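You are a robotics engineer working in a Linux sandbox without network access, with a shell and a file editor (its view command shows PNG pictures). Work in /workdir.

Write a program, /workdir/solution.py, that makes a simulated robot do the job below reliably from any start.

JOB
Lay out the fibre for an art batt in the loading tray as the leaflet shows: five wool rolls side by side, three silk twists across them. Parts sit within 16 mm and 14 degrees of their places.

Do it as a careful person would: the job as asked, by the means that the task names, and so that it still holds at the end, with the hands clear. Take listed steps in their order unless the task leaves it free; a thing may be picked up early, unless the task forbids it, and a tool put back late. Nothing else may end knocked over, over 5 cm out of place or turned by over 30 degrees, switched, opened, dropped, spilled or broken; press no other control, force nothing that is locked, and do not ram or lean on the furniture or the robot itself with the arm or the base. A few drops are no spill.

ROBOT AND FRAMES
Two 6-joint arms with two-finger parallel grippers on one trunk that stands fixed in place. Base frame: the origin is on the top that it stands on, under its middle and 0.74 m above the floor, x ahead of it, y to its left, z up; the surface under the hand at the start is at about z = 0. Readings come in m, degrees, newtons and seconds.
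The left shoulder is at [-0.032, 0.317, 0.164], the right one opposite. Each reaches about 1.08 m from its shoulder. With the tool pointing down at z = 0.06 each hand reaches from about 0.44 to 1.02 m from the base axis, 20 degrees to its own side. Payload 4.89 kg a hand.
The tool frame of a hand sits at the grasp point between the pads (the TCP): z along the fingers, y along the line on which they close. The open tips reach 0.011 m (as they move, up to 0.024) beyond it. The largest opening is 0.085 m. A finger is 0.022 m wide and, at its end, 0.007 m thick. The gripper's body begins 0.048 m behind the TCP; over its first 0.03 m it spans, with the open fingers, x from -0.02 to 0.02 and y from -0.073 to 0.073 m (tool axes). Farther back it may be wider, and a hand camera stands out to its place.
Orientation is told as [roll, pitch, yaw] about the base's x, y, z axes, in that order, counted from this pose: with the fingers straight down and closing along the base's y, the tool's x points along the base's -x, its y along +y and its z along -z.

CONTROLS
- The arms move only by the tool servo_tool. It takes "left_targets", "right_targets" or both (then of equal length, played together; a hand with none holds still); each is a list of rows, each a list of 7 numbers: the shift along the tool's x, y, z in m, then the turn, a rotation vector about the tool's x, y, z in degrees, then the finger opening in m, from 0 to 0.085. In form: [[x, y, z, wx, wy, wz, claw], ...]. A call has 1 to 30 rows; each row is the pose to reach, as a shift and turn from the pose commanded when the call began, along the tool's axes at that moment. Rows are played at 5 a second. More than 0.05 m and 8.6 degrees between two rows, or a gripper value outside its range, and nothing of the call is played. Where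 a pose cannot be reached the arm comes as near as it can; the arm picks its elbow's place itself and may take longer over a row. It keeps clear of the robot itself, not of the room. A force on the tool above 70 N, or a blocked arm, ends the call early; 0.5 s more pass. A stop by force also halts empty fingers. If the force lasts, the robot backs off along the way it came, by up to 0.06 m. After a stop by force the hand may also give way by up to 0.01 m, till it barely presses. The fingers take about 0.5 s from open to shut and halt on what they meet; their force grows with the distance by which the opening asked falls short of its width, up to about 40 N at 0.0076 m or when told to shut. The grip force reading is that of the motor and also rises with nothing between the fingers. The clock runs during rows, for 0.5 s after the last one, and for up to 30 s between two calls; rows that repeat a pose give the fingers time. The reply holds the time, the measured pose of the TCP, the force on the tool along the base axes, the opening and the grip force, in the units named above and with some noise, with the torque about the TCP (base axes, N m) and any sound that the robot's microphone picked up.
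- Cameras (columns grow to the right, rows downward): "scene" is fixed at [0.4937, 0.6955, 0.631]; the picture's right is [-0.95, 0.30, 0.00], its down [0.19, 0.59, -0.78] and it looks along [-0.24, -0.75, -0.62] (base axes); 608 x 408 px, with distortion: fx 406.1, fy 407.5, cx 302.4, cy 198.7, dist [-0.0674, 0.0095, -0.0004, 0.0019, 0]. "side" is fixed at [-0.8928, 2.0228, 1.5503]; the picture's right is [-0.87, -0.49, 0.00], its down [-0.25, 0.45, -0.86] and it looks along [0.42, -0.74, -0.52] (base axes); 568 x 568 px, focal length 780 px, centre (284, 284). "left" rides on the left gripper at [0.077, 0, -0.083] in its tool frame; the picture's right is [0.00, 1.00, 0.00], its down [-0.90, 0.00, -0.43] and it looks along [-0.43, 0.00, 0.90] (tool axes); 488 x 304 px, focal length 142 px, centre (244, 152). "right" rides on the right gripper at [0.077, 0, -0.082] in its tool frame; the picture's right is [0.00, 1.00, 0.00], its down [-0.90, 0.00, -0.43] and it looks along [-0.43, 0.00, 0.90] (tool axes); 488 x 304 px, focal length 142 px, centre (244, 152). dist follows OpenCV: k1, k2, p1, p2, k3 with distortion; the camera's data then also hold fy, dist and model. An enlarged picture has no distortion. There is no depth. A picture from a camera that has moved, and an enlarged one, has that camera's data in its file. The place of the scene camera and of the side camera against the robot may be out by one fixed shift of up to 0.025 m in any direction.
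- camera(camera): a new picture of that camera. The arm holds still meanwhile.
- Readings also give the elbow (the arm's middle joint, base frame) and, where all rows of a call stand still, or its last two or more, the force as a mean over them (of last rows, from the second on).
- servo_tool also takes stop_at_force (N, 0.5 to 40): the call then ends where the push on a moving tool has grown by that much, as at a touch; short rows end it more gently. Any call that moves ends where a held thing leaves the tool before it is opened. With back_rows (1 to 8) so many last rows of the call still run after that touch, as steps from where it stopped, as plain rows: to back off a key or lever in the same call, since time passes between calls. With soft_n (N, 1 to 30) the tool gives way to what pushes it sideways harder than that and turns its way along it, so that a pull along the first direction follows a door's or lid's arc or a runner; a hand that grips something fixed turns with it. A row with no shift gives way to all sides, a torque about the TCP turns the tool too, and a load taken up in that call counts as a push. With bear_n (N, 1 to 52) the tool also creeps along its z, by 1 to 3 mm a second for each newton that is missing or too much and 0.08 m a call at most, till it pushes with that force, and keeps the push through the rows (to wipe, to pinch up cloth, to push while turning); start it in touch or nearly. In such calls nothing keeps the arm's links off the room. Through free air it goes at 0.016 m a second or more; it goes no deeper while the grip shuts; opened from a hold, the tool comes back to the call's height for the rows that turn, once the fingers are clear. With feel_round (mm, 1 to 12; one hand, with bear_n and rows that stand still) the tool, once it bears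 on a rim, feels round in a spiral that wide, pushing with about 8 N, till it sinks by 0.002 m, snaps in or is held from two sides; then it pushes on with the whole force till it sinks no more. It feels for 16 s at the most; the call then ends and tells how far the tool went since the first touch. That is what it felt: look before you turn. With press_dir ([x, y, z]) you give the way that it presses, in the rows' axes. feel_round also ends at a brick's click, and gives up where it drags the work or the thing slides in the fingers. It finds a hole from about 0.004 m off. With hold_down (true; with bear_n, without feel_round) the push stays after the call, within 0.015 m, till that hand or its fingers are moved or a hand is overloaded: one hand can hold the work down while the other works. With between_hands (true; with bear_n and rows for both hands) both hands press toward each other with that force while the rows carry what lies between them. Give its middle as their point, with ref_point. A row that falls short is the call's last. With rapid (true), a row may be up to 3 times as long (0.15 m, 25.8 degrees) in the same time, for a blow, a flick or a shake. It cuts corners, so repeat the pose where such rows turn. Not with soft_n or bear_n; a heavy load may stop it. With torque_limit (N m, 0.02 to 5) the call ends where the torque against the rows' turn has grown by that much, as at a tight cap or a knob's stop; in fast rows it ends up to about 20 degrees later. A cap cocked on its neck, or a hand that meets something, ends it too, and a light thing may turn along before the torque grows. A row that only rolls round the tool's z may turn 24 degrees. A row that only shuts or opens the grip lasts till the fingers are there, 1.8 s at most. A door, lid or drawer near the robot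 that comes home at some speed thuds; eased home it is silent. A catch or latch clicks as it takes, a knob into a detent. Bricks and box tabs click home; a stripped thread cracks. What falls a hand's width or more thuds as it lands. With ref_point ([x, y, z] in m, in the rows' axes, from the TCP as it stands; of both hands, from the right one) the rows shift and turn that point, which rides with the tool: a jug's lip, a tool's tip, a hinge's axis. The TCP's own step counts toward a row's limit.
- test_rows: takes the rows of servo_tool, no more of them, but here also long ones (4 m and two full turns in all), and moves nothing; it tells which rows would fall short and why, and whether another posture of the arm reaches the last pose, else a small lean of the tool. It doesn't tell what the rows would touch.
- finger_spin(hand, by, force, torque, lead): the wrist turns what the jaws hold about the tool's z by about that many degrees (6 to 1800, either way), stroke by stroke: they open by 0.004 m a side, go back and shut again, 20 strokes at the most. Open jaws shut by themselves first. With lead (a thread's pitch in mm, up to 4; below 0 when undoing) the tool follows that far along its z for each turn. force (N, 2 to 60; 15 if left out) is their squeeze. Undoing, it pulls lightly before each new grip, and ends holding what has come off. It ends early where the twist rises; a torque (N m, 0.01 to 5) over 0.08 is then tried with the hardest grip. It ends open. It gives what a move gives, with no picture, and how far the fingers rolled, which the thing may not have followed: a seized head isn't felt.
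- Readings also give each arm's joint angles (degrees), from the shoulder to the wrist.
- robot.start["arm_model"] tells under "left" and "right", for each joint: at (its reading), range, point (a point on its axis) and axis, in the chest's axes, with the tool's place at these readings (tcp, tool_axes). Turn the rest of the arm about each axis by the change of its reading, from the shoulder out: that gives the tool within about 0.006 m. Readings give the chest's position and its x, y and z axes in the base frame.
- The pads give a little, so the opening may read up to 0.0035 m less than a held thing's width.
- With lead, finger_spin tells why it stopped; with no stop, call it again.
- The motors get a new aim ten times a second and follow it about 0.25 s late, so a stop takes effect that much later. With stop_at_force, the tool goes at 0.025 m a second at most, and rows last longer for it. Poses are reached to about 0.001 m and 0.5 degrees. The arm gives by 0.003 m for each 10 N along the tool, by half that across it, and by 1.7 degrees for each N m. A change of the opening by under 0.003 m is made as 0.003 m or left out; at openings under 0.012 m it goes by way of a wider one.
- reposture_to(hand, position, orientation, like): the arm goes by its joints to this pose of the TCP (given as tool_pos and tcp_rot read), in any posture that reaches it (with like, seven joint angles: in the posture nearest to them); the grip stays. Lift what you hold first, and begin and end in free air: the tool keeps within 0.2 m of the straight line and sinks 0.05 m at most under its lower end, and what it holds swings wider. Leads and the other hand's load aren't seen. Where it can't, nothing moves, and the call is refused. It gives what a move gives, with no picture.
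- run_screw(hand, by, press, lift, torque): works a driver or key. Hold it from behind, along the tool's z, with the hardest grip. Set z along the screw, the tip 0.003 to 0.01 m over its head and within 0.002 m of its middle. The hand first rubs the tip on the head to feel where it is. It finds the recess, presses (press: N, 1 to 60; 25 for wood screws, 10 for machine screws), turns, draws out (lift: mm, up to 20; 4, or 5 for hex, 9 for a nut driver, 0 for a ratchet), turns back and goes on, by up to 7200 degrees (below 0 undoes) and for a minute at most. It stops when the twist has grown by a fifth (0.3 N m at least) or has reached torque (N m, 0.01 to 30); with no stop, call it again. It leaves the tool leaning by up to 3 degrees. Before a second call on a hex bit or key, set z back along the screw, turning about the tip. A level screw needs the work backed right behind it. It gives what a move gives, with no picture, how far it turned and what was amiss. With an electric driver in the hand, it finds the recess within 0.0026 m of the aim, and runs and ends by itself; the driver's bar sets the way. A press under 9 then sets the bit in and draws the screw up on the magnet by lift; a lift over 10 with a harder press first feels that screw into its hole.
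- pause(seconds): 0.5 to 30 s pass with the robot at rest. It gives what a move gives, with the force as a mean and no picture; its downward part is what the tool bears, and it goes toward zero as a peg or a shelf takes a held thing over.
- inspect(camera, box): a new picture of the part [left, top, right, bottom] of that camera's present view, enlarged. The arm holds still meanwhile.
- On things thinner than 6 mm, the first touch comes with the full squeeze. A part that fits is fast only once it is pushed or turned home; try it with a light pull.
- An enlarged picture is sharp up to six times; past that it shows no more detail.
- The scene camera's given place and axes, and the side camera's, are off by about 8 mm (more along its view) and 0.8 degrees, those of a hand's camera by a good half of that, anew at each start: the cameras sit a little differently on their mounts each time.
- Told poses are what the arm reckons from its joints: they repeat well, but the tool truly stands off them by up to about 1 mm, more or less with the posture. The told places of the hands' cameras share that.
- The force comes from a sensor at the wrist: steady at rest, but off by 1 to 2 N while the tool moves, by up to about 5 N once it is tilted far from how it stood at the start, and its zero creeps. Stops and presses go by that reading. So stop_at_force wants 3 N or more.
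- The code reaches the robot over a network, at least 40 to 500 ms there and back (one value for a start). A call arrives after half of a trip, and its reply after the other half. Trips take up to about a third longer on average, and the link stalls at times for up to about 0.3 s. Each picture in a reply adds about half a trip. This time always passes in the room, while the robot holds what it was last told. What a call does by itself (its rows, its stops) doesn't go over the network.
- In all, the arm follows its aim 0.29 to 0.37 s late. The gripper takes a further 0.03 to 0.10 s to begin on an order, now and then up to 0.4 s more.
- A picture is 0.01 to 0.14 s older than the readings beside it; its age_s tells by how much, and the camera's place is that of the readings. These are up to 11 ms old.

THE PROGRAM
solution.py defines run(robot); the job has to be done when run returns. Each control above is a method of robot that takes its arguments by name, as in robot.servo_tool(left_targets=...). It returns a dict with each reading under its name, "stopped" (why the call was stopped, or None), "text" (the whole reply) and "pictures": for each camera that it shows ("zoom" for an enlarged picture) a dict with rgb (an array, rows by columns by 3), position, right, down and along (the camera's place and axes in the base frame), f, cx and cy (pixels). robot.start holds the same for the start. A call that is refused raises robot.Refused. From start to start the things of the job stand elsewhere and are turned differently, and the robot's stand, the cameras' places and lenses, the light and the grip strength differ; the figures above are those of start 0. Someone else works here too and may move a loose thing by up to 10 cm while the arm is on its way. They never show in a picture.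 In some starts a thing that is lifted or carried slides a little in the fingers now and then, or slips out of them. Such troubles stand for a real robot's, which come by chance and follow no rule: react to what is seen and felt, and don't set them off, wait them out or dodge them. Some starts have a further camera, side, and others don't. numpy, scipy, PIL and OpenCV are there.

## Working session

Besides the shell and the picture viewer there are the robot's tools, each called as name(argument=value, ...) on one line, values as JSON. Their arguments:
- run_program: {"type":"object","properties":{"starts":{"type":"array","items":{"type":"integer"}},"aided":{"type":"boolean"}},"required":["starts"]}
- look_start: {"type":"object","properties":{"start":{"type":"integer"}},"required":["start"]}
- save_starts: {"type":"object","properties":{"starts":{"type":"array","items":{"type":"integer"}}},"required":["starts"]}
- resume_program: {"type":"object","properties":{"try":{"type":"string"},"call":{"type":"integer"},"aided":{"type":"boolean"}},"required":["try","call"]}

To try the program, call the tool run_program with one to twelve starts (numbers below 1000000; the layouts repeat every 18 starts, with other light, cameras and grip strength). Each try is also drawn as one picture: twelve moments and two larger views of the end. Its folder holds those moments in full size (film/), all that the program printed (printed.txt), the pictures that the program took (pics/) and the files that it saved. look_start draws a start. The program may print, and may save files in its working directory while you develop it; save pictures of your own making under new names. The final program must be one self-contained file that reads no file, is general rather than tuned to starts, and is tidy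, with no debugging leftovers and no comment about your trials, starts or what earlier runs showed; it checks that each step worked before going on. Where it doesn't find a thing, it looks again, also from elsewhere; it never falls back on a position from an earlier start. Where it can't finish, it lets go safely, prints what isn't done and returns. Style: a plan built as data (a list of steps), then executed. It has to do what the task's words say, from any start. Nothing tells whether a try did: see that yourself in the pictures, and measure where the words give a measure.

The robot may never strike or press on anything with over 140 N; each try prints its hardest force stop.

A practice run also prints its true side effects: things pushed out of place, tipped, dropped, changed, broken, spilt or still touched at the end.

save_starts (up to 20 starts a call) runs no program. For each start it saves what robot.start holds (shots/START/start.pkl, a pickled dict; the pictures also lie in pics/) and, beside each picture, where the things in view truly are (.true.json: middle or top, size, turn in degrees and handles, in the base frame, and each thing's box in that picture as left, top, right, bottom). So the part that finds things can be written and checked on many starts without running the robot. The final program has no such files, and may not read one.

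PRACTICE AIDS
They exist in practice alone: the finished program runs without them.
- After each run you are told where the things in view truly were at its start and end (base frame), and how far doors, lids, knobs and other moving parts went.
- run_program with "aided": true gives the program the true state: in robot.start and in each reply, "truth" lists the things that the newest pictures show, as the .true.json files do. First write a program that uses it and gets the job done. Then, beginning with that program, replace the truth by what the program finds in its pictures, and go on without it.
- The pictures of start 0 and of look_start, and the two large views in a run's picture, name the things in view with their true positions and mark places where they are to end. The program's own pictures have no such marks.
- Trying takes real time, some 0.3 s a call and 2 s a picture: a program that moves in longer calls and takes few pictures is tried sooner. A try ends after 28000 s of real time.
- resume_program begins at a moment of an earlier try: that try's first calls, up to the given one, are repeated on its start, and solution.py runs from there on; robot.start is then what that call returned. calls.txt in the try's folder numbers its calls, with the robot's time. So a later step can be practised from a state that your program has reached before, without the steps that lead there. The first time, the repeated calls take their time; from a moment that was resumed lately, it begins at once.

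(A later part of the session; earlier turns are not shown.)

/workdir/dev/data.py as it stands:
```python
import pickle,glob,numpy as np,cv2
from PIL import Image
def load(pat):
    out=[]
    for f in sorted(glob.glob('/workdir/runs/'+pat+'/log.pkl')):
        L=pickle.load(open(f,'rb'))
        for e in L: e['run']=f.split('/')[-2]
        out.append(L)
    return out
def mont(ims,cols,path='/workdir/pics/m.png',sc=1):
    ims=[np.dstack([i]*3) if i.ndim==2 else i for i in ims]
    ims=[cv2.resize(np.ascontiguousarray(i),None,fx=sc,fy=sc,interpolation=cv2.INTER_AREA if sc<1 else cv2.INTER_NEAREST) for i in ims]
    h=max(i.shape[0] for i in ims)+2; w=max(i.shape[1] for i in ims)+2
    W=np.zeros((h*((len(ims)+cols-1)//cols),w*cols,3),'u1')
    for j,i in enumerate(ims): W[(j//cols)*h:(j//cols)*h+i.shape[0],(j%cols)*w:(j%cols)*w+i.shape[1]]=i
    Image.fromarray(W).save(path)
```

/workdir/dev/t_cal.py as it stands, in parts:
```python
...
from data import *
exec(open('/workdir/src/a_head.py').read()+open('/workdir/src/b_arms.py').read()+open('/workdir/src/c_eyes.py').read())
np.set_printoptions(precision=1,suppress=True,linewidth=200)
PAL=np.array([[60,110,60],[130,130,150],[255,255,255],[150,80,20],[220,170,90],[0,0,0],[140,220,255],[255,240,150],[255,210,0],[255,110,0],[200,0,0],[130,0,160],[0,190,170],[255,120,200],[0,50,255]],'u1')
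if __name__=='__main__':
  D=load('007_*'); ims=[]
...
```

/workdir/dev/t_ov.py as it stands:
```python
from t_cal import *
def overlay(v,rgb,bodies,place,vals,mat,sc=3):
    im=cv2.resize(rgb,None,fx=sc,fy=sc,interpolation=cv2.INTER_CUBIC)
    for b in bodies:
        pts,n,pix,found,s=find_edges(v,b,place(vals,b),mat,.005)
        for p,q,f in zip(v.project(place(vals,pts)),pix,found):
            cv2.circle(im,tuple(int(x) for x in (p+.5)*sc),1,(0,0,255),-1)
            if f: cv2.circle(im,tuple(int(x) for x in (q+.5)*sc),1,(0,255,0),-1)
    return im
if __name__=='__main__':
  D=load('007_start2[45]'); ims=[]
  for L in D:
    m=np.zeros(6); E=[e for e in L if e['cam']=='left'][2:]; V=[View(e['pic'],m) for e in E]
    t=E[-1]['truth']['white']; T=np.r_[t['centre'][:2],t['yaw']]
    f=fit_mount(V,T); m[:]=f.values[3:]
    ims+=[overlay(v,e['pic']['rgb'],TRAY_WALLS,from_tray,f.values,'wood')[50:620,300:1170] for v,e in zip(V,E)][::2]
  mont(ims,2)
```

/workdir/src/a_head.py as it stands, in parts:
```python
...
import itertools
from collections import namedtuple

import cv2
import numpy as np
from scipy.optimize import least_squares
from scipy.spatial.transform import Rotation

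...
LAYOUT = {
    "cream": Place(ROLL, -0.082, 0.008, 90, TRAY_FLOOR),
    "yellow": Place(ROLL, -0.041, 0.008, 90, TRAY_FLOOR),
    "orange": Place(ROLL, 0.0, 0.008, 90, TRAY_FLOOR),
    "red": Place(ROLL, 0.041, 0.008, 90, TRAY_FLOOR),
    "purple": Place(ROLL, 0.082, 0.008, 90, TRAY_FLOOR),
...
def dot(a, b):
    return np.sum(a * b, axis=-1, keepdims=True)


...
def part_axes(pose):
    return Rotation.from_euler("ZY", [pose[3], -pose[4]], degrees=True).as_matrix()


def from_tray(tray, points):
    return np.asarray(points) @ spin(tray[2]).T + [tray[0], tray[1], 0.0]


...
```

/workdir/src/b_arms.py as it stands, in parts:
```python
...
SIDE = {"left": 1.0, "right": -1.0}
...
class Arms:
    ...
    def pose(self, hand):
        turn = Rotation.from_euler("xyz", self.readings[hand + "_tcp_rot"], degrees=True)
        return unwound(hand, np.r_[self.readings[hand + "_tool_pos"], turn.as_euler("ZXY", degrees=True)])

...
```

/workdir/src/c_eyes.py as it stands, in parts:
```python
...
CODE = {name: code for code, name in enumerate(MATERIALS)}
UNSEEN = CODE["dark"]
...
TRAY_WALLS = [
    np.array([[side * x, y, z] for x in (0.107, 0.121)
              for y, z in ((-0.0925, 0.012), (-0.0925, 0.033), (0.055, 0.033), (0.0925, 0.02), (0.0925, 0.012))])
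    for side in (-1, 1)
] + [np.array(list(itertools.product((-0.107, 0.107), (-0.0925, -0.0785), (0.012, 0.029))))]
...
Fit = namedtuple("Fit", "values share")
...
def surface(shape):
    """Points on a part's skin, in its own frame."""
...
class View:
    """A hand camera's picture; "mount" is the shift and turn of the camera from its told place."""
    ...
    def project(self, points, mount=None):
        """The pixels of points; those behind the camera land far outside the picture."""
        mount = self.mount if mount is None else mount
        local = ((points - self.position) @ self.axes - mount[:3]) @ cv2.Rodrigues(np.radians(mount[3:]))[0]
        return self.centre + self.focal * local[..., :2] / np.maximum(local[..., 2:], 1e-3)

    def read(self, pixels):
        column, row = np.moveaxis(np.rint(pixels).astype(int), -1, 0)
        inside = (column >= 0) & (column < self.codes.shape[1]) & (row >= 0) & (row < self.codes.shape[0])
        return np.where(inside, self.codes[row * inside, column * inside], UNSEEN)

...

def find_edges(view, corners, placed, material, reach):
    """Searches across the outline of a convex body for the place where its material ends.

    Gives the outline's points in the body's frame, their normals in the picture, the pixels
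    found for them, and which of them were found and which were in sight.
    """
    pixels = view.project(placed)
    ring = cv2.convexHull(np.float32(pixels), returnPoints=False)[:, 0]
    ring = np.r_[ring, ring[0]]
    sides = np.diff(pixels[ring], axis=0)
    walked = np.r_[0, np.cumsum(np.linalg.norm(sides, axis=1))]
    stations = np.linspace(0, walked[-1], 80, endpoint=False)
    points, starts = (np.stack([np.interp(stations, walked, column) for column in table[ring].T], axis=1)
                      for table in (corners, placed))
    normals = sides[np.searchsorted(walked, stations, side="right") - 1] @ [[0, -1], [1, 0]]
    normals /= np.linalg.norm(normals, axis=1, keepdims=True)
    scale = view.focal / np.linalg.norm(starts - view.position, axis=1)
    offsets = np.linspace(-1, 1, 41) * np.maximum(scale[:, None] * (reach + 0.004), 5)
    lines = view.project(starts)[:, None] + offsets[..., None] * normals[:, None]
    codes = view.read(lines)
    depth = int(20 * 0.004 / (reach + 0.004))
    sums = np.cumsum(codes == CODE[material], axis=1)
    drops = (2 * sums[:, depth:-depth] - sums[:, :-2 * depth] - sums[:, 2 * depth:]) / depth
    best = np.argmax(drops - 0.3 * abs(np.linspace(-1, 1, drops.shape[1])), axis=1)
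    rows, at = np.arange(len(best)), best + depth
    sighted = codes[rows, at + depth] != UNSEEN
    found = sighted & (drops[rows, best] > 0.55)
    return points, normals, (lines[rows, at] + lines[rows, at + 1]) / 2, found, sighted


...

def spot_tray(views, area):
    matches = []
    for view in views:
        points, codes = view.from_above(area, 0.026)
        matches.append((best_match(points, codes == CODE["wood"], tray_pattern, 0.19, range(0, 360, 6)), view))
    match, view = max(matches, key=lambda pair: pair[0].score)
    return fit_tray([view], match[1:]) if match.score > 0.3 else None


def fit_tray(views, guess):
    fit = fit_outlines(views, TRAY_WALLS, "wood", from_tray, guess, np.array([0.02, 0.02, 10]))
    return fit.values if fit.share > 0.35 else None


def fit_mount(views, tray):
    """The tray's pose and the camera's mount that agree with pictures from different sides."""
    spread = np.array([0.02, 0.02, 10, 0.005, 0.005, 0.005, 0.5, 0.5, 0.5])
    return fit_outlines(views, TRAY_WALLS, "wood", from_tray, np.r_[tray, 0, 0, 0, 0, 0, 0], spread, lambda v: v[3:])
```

View /workdir/pics/m.png

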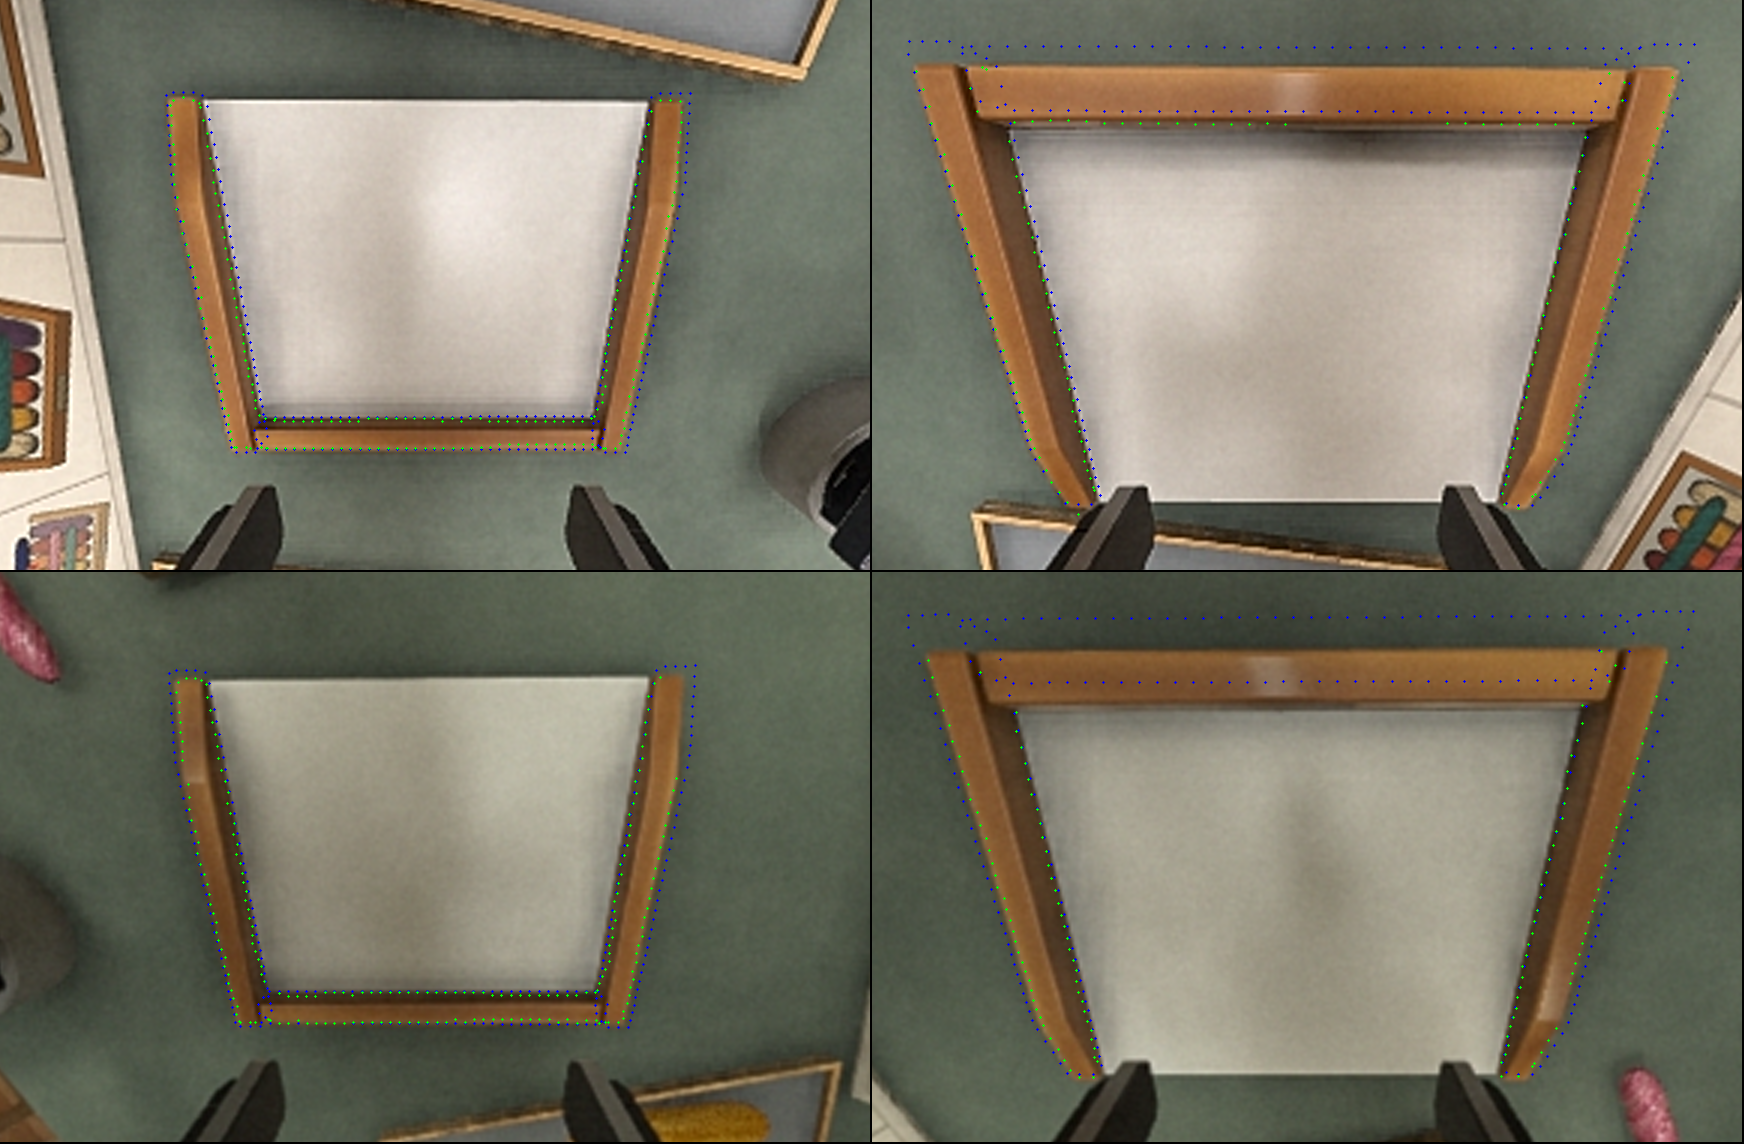

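```bash
cd /workdir && python - <<'E'
s=open('src/c_eyes.py').read()
a=s.index('def find_edges'); b=s.index('def spot_tray')
s=s[:a]+'''def find_edges(view, corners, draw, codes, reach):
    """Searches across the outline of a convex body, drawn in pixels by draw, for its materials' end.

    Gives the outline's points in the body's frame, their normals in the picture, the pixels
    found for them, and which of them were found and which were in sight.
    """
    pixels = draw(corners)
    ring = cv2.convexHull(np.float32(pixels), returnPoints=False)[:, 0]
    ring = np.r_[ring, ring[0]]
    sides = np.diff(pixels[ring], axis=0)
    walked = np.r_[0, np.cumsum(np.linalg.norm(sides, axis=1))]
    stations = np.linspace(0, walked[-1], 80, endpoint=False)
    points = np.stack([np.interp(stations, walked, column) for column in corners[ring].T], axis=1)
    normals = sides[np.searchsorted(walked, stations, side="right") - 1] @ [[0, -1], [1, 0]]
    normals /= np.linalg.norm(normals, axis=1, keepdims=True)
    scale = np.linalg.norm(np.ptp(pixels, axis=0)) / np.linalg.norm(np.ptp(corners, axis=0))
    offsets = np.linspace(-1, 1, 41) * np.clip(scale * (reach + 0.004), 5, 40)
    lines = draw(points)[:, None] + offsets[:, None] * normals[:, None]
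    seen = view.read(lines)
    depth = int(20 * 0.004 / (reach + 0.004))
    sums = np.cumsum(np.isin(seen, codes), axis=1)
    drops = (2 * sums[:, depth:-depth] - sums[:, :-2 * depth] - sums[:, 2 * depth:]) / depth
    best = np.argmax(drops - 0.3 * abs(np.linspace(-1, 1, drops.shape[1])), axis=1)
    rows, at = np.arange(len(best)), best + depth
    sighted = seen[rows, at + depth] != UNSEEN
    found = sighted & (drops[rows, best] > 0.55)
    return points, normals, (lines[rows, at] + lines[rows, at + 1]) / 2, found, sighted


def fit_outlines(views, bodies, codes, draw, start, spread):
    """Adjusts values, known to within the spread, till draw(values, view, body) lies on the edges.

    Also gives the share of the outlines in sight that fits, in the picture where it is least.
    """
    def misses(values, view, edges):
        points, normals, pixels, found = edges[:4]
        return dot(draw(values, view, points[found]) - pixels[found], normals[found])[:, 0]

    values = start = np.array(start, float)
    for reach in (0.016, 0.01, 0.006, 0.005):
        sightings = []
        for view in views:
            edges = [find_edges(view, body, partial(draw, values, view), codes, reach) for body in bodies]
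            sightings.append((view, [np.concatenate(column) for column in zip(*edges)]))
        for softness in (reach * 400, reach * 300):
            errors = np.array([np.concatenate([misses(values + step, *sighting) for sighting in sightings])
                               for step in np.vstack([0 * start, np.diag(spread) / 100])])
            slopes = (errors[1:] - errors[0]) * 100
            weighted = slopes * 0.25 / (1 + (errors[0] / softness) ** 2)
            pull = weighted @ errors[0] + (values - start) / spread
            values = values - spread * np.linalg.solve(weighted @ slopes.T + np.eye(len(start)), pull)
    return Fit(values, min(np.sum(abs(misses(values, view, edges)) < 2.5) / max(edges[4].sum(), 40)
                           for view, edges in sightings))


def draw_part(pose, view, points):
    return view.project(pose[:3] + points @ part_axes(pose).T)


def draw_tray(values, view, points):
    """The values are the tray's pose and, while the camera is calibrated, its mount."""
    return view.project(from_tray(values, points), values[3:] if len(values) > 3 else None)


'''+s[b:]
s=s.replace('"wood", from_tray,','[CODE["wood"]], draw_tray,').replace(', lambda v: v[3:])',')')
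open('src/c_eyes.py','w').write(s)
s=open('src/a_head.py').read()
s=s.replace('from collections import namedtuple\n','from collections import namedtuple\nfrom functools import partial\n').replace('from scipy.optimize import least_squares\n','')
open('src/a_head.py','w').write(s)
s=open('dev/t_ov.py').read()
s=s.replace("find_edges(v,b,place(vals,b),mat,.005)","find_edges(v,b,partial(place,vals,v),mat,.005)").replace("v.project(place(vals,pts))","place(vals,v,pts)").replace("from_tray,f.values,'wood'","draw_tray,f.values,[3]")
open('dev/t_ov.py','w').write(s)
E
cd dev && python t_cal.py | cut -c1-150; python t_ov.py
```

```text
18 l [-1.3 -6.9 -0.7] [ 0.4 -1.2  0.2] [-1.3 -3.2  8.9 -0.1 -0.2 -0.1] 0.74 [ 0.4 -1.2  0.2] [ 0.4 -1.1  0.3] [ 0.4 -1.3  0.2] 0.3 0.3 0.0
18 r [-1.9 -1.8  0.3] [-0.  -2.5  0.5] [ 2.   1.2 -6.8 -0.1  0.1  0. ] 0.72 [-0.  -2.5  0.5] [-0.  -2.5  0.5] [-0.  -2.5  0.6] 0.3 0.3 0.0
19 l [-0.   9.8 -0.9] [ 0.1  0.8 -0.4] [-1.7  3.2 -9.8  0.1 -0.2 -0.1] 0.78 [ 0.1  0.8 -0.3] [ 0.2  1.  -0.4] [-0.1  0.5 -0.5] 0.3 0.3 0.0
19 r [-0.   2.9  0.2] [0.2 1.5 0.1] [-3.2 -0.3 -0.2 -0.   0.   0. ] 0.84 [ 0.2  1.5 -0. ] [ 0.2  1.4 -0. ] [0.2 1.6 0.1] 0.3 0.3 0.0
20 l [-0.6 -4.   0.2] [ 0.  -0.9  0.3] [ 0.7  0.   6.9  0.2 -0.2 -0.1] 0.78 [-0.1 -0.8  0.4] [-0.  -0.6  0.1] [ 0.2 -1.   0.1] 0.3 0.3 0.0
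20 r [0.7 3.2 0.7] [ 0.3 -1.3  0.6] [-4.9 -0.9  4.3  0.2  0.3  0.2] 0.77 [ 0.2 -1.4  0.7] [ 0.3 -1.7  0.7] [ 0.3 -1.1  0.5] 0.3 0.3 0.0
21 l [4.2 6.8 0.3] [ 0.4 -0.2 -0. ] [-1.3 -1.6 -3.2 -0.   0.   0. ] 0.75 [ 0.5 -0.4  0.1] [ 0.8 -0.2 -0.4] [ 0.3 -0.2  0.1] 0.3 0.3 0.0
21 r [ 4.9 -7.9 -0.3] [ 1.1 -0.9 -0.4] [ 2.6 -2.9 -4.5  0.2  0.4  0.2] 0.84 [ 0.9 -0.8 -0.2] [ 1.4 -0.9 -0.5] [ 0.9 -0.8 -0.3] 0.3 0.3 0.0
22 l [ 1.  -7.4 -0.1] [ 1.3 -3.4 -0.2] [-0.2 -1.9  4.2 -0.4  0.   0. ] 0.94 [ 1.  -3.1 -0.3] [ 1.5 -3.5 -0.3] 0.2 0.3 0.0
22 r [-2.   0.6 -0.6] [-0.9 -1.7 -0.2] [-2.1 -0.2  1.8 -0.   0.   0.1] 0.8 [-1.  -1.6  0. ] [-0.9 -2.  -0.1] [-0.9 -1.5 -0.4] 0.3 0.3 0.0
23 l [-2.6  2.8 -0.5] [ 0.2  0.8 -0.2] [ 0.1  0.2 -0.5 -0.2 -0.1 -0.1] 0.78 [ 0.2  0.8 -0.3] [-0.1  0.8 -0.1] [ 0.4  0.9 -0.2] 0.3 0.3 0.0
23 r [ 5.5 -3.2 -0.1] [ 0.6  0.3 -0.2] [ 0.9 -2.4 -2.3  0.1  0.1  0. ] 0.78 [ 0.5  0.3 -0.3] [ 0.3  0.2 -0.1] [ 0.7  0.4 -0.2] 0.3 0.3 0.0
24 l [ 6.5  4.3 -0.8] [ 0.3 -0.  -0.1] [ 2.  -1.7 -8.9  0.2  0.1  0. ] 0.88 [ 0.3  0.  -0. ] [ 0.5 -0.1 -0. ] [ 0.3 -0.  -0.1] 0.3 0.3 0.0
24 r [-1.3 -6.7  0.2] [0.3 0.1 0.4] [ 4.8  2.3 -0.6 -0.1  0.3  0.1] 0.84 [0.3 0.  0.4] [0.4 0.1 0.3] [0.2 0.2 0.3] 0.3 0.3 0.0
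25 l [11.9  9.3  0.5] [-0.2 -0.4  0.5] [  1.3  -2.4 -12.4   0.4   0.1   0. ] 0.78 [-0.3 -0.5  0.5] [-0.3 -0.2  0.6] [-0.2 -0.6  0.6] 0.3 0.3 0.0
25 r [-0.   4.4  0.2] [-0.5 -1.1  0.5] [-4.2 -0.8  5.2 -0.3 -0.2 -0. ] 0.83 [-0.4 -1.1  0.4] [-0.5 -1.1  0.5] [-0.5 -1.1  0.5] 0.3 0.3 0.0
26 l [-2.1 10.2  0.1] [-1.3 -0.9 -0.1] [  1.    3.7 -11.9  -0.    0.   -0. ] 0.81 [-1.4 -0.9 -0. ] [-1.6 -0.7 -0.1] [-1.1 -1.3 -0.2] 0.3 0.3 0.0
26 r [-11.3  -3.6  -0.4] [-1.4 -0.3 -0.6] [ 1.7  3.9 -0.5 -0.6  0.   0. ] 0.88 [-1.5 -0.2 -0.7] [-1.4 -0.3 -0.6] [-1.4 -0.3 -0.6] 0.3 0.3 0.0
27 l [ 0.7 -3.3 -0.2] [0.6 0.2 0. ] [ 1.3  1.8  1.3 -0.   0.3  0.2] 0.9 [0.6 0.1 0.2] [ 0.3 -0.1  0.1] [0.9 0.4 0. ] 0.3 0.3 0.0
27 r [ 1.3  5.1 -0.3] [ 0.3 -0.1 -0. ] [-0.3 -1.   6.  -0.1 -0.3 -0.1] 0.83 [ 0.3 -0.2  0.1] [ 0.1 -0.2 -0.1] [ 0.5  0.  -0.1] 0.3 0.3 0.0
28 l [ 4.9  0.3 -1.5] [-0.2 -1.3 -0.6] [ 0.6 -7.1 -4.6 -0.2 -0.1 -0.1] 0.77 [-0.2 -1.3 -0.8] [-0.3 -1.4 -0.6] [-0.2 -1.2 -0.6] 0.3 0.3 0.0
28 r [ 2.3 -0.9 -1.2] [ 0.3 -1.9 -0.3] [-0.1  0.3  1.1  0.  -0.1 -0.1] 0.77 [ 0.3 -1.9 -0.3] [ 0.  -2.  -0.2] [ 0.5 -2.  -0.4] 0.3 0.3 0.0
29 l [-0.9 -1.  -0.1] [ 0.9 -0.2 -0.4] [ 2.2  4.2  4.5 -0.  -0.  -0. ] 0.7 [ 1.  -0.2 -0.3] [ 1.2 -0.1 -0.5] [ 0.7 -0.4 -0.5] 0.3 0.3 0.0
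29 r [-3.2 -1.5  0.9] [-0.2  0.3  0.3] [-3.1  0.7 -0.9  0.   0.2  0.1] 0.83 [-0.1  0.2  0.3] [0.  0.3 0.2] [-0.2  0.3  0.4] 0.3 0.3 0.0
```

View /workdir/pics/m.png

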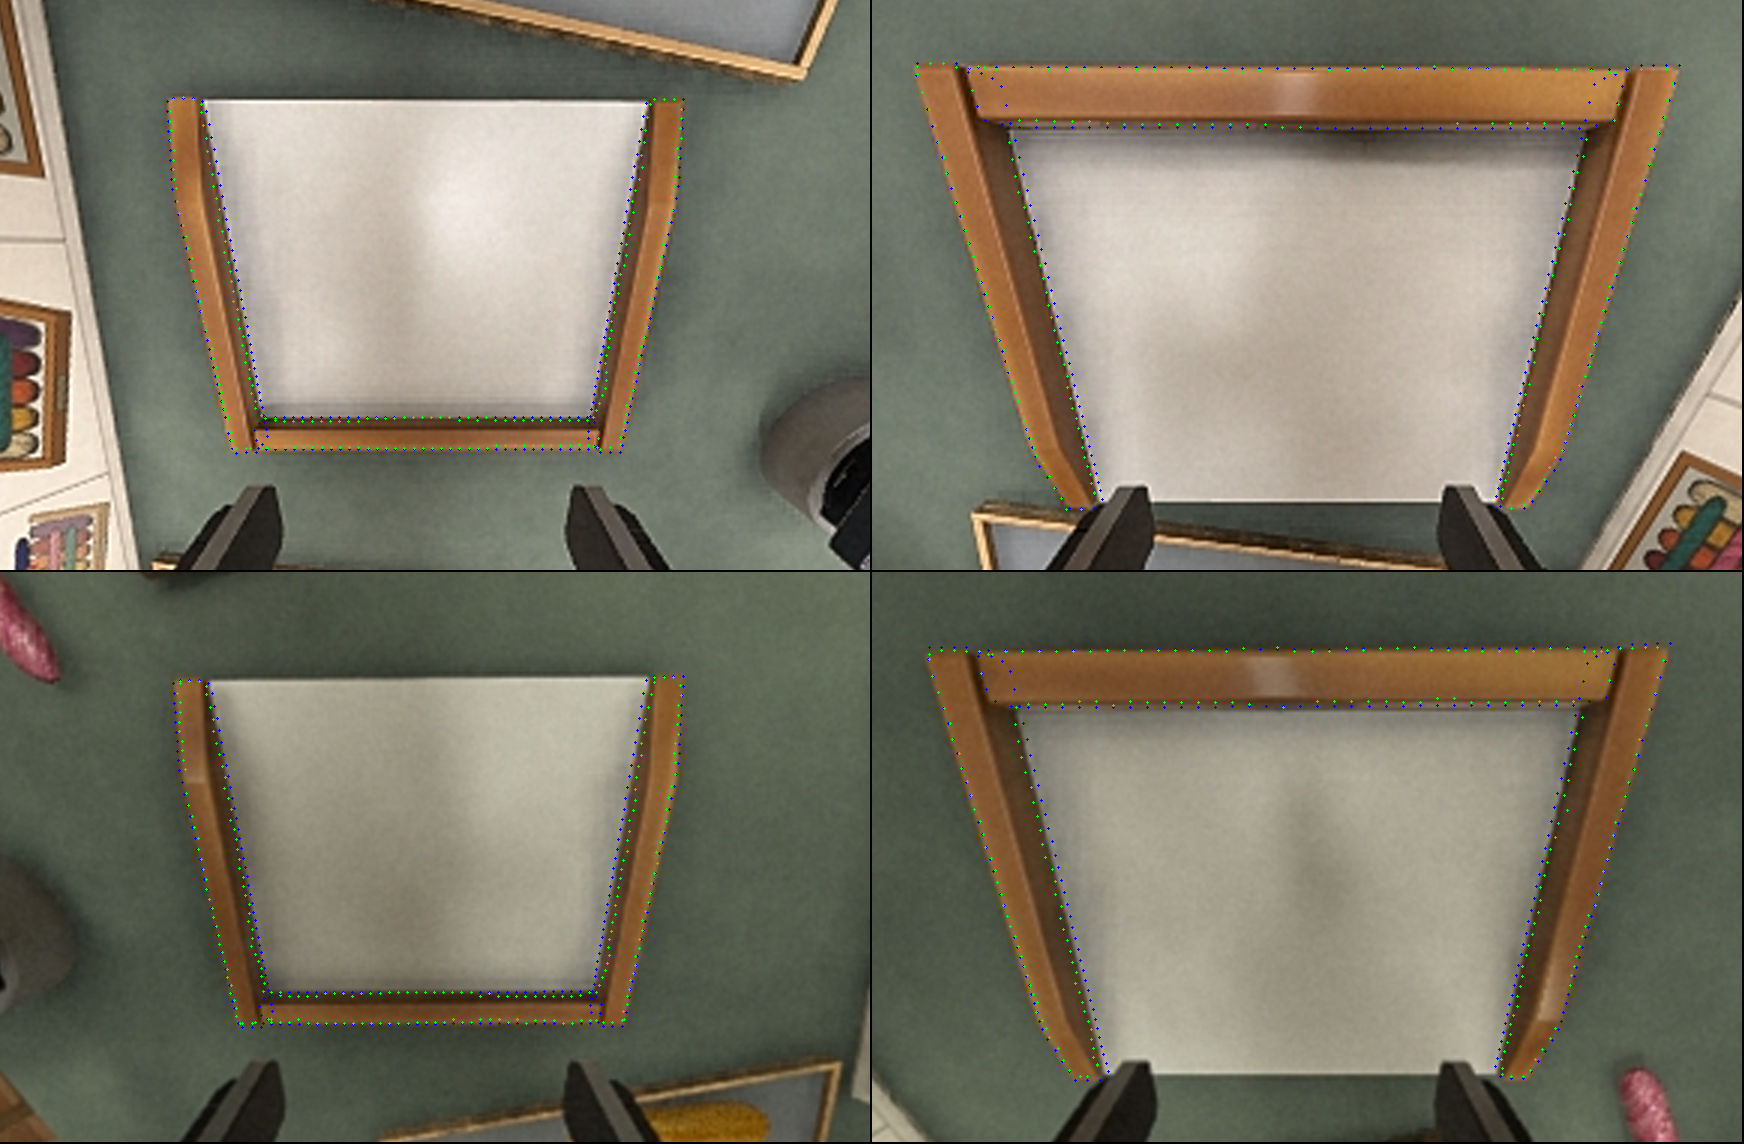

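```bash
cd /workdir/dev && sed -i 's/0.005, 0.005, 0.005, 0.5, 0.5, 0.5/0.005, 0.005, 0.008, 0.5, 0.5, 0.5/' ../src/c_eyes.py && cat > lab.py <<'E'
from t_cal import *
def colour_of(rgb):
    red, green, blue = np.moveaxis(np.log(cv2.GaussianBlur(rgb.astype(np.float32), (0, 0), 0.7) + 12), 2, 0)
    colour = np.stack([red - green, blue - green, (red + green + blue) / 3], axis=2)
    greenness = green - (red + blue) / 2
    table = (abs(greenness - 0.13) < 0.07) & (abs(colour[..., 0] + 0.15) < 0.14) & (colour[..., 2] > 4.1)
    return colour-np.median(colour[table], axis=0)
def tpose(t): return np.r_[t['centre'],t['yaw'],0]
def ttray(T): t=T['white']; return np.r_[t['centre'][:2],t['yaw']]
def hullmask(v,P):
    m=np.zeros((304,488),'u1')
    if ((P-v.position)@v.axes[:,2]).min()>.03: cv2.fillConvexPoly(m,cv2.convexHull(np.int32(v.project(P)*16)),1,shift=4)
    return m
def calibrated(L):
    M={h:np.zeros(6) for h in SIDE}
    for e in L: e['v']=View(e['pic'],M[e['cam']])
    for h in SIDE:
        E=[e for e in L if e['cam']==h and e['tag'].startswith('cal')][-3:]
        if E: M[h][:]=fit_mount([e['v'] for e in E],ttray(E[-1]['truth'])).values[3:]
    return L
def labels(e):
    v=e['v']; T=e['truth']; out={}; allp=np.zeros((304,488),'u1'); H={}
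    for n in LAYOUT:
        if n in T and T[n].get('tilt',0)<4: p=tpose(T[n]); H[n]=hullmask(v,p[:3]+surface(LAYOUT[n].shape)@part_axes(p).T); allp+=H[n]
    ok=np.zeros((304,488),bool); ok[:172]=1; k=np.ones((5,5),'u1')
    for n in H: out[n]=(cv2.erode(H[n],k)>0)&ok&(cv2.dilate(allp-H[n],k)==0)
    tr=ttray(T); W=sum(hullmask(v,from_tray(tr,b)) for b in TRAY_WALLS)
    free=ok&(cv2.dilate(allp,k)==0)
    out['wood']=(cv2.erode(W,k)>0)&free
    F=hullmask(v,from_tray(tr,np.array([[x,y,.014] for x in(-.107,.107) for y in(-.0785,.09)])))
    out['white']=(cv2.erode(F,k)>0)&free&(cv2.dilate(W,k)==0)
    if 'second' in T:
        t=T['second']; G=hullmask(v,from_tray(np.r_[t['centre'][:2],t['yaw']],np.array([[x,y,.006] for x in(-.11,.11) for y in(-.15,.15)])))
        out['grey']=(cv2.erode(G,k)>0)&free&(cv2.dilate(W,k)==0)
    return out
def scatter(S,cols,xr,yr,ix,iy,size=620):
    im=np.full((size,size,3),255,'u1')
    P=np.vstack([np.c_[S[k][np.random.randint(len(S[k]),size=9000)][:,[ix,iy]],np.tile(cols[k],(9000,1))] for k in cols]); np.random.shuffle(P)
    for t in np.arange(-2,2,.1):
        x=int((t-xr[0])/(xr[1]-xr[0])*size); y=size-int((t-yr[0])/(yr[1]-yr[0])*size)
        cv2.line(im,(x,0),(x,size),(225,225,225)); cv2.line(im,(0,y),(size,y),(225,225,225))
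        cv2.putText(im,'%.1f'%t,(x,size-4),0,.4,(0,0,0)); cv2.putText(im,'%.1f'%t,(0,y),0,.4,(0,0,0))
    x=((P[:,0]-xr[0])/(xr[1]-xr[0])*size).astype(int); y=size-((P[:,1]-yr[0])/(yr[1]-yr[0])*size).astype(int)
    g=(x>=0)&(x<size)&(y>=0)&(y<size); im[y[g],x[g]]=P[g,2:]
    return im
def gather(D,keep=lambda e:True):
    S={}
    for L in D:
        for e in calibrated(L):
            if not keep(e): continue
            C=np.dstack([colour_of(e['pic']['rgb']),e['pic']['rgb']])
            for k,m in labels(e).items():
                c=C[m&(C[...,2]>-1.0)] if k in('cream','white','grey') else C[m]
                if len(c)>20: S.setdefault(k,[]).append(c[np.random.randint(len(c),size=300)])
    return {k:np.vstack(v) for k,v in S.items()}
if __name__=='__main__':
    S=gather(load(sys.argv[1]),lambda e:e['tag']!='survey1')
    cols=dict(cream=(230,150,0),white=(0,0,255),grey=(0,160,0),wood=(200,0,0))
    mont([scatter(S,cols,(-.05,.55),(-.45,.2),0,1),scatter(S,cols,(-.45,.2),(-.7,.9),1,2),scatter(S,cols,(-.05,.55),(-.7,.9),0,2)],3)
    np.set_printoptions(precision=2)
    for k,v in S.items(): print(k,np.median(v[:,:3],0),np.diff(np.percentile(v[:,:3],[7,93],axis=0),axis=0)[0]/3)
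E
python lab.py '007_*'
```

```text
cream [ 0.18 -0.1   0.48] [0.03 0.04 0.17]
yellow [ 0.36 -1.01 -0.01] [0.04 0.16 0.17]
orange [ 0.79 -0.83 -0.3 ] [0.09 0.13 0.28]
purple [ 0.5   0.51 -0.48] [0.03 0.04 0.21]
blue [-0.14  0.61 -0.27] [0.04 0.06 0.21]
wood [ 0.41 -0.3  -0.04] [0.05 0.09 0.21]
white [0.1  0.07 0.63] [0.02 0.03 0.13]
grey [0.06 0.11 0.21] [0.01 0.01 0.09]
red [ 1.21 -0.23 -0.73] [0.08 0.05 0.19]
teal [-0.52  0.02 -0.22] [0.08 0.01 0.17]
pink [0.57 0.23 0.25] [0.08 0.03 0.18]
```

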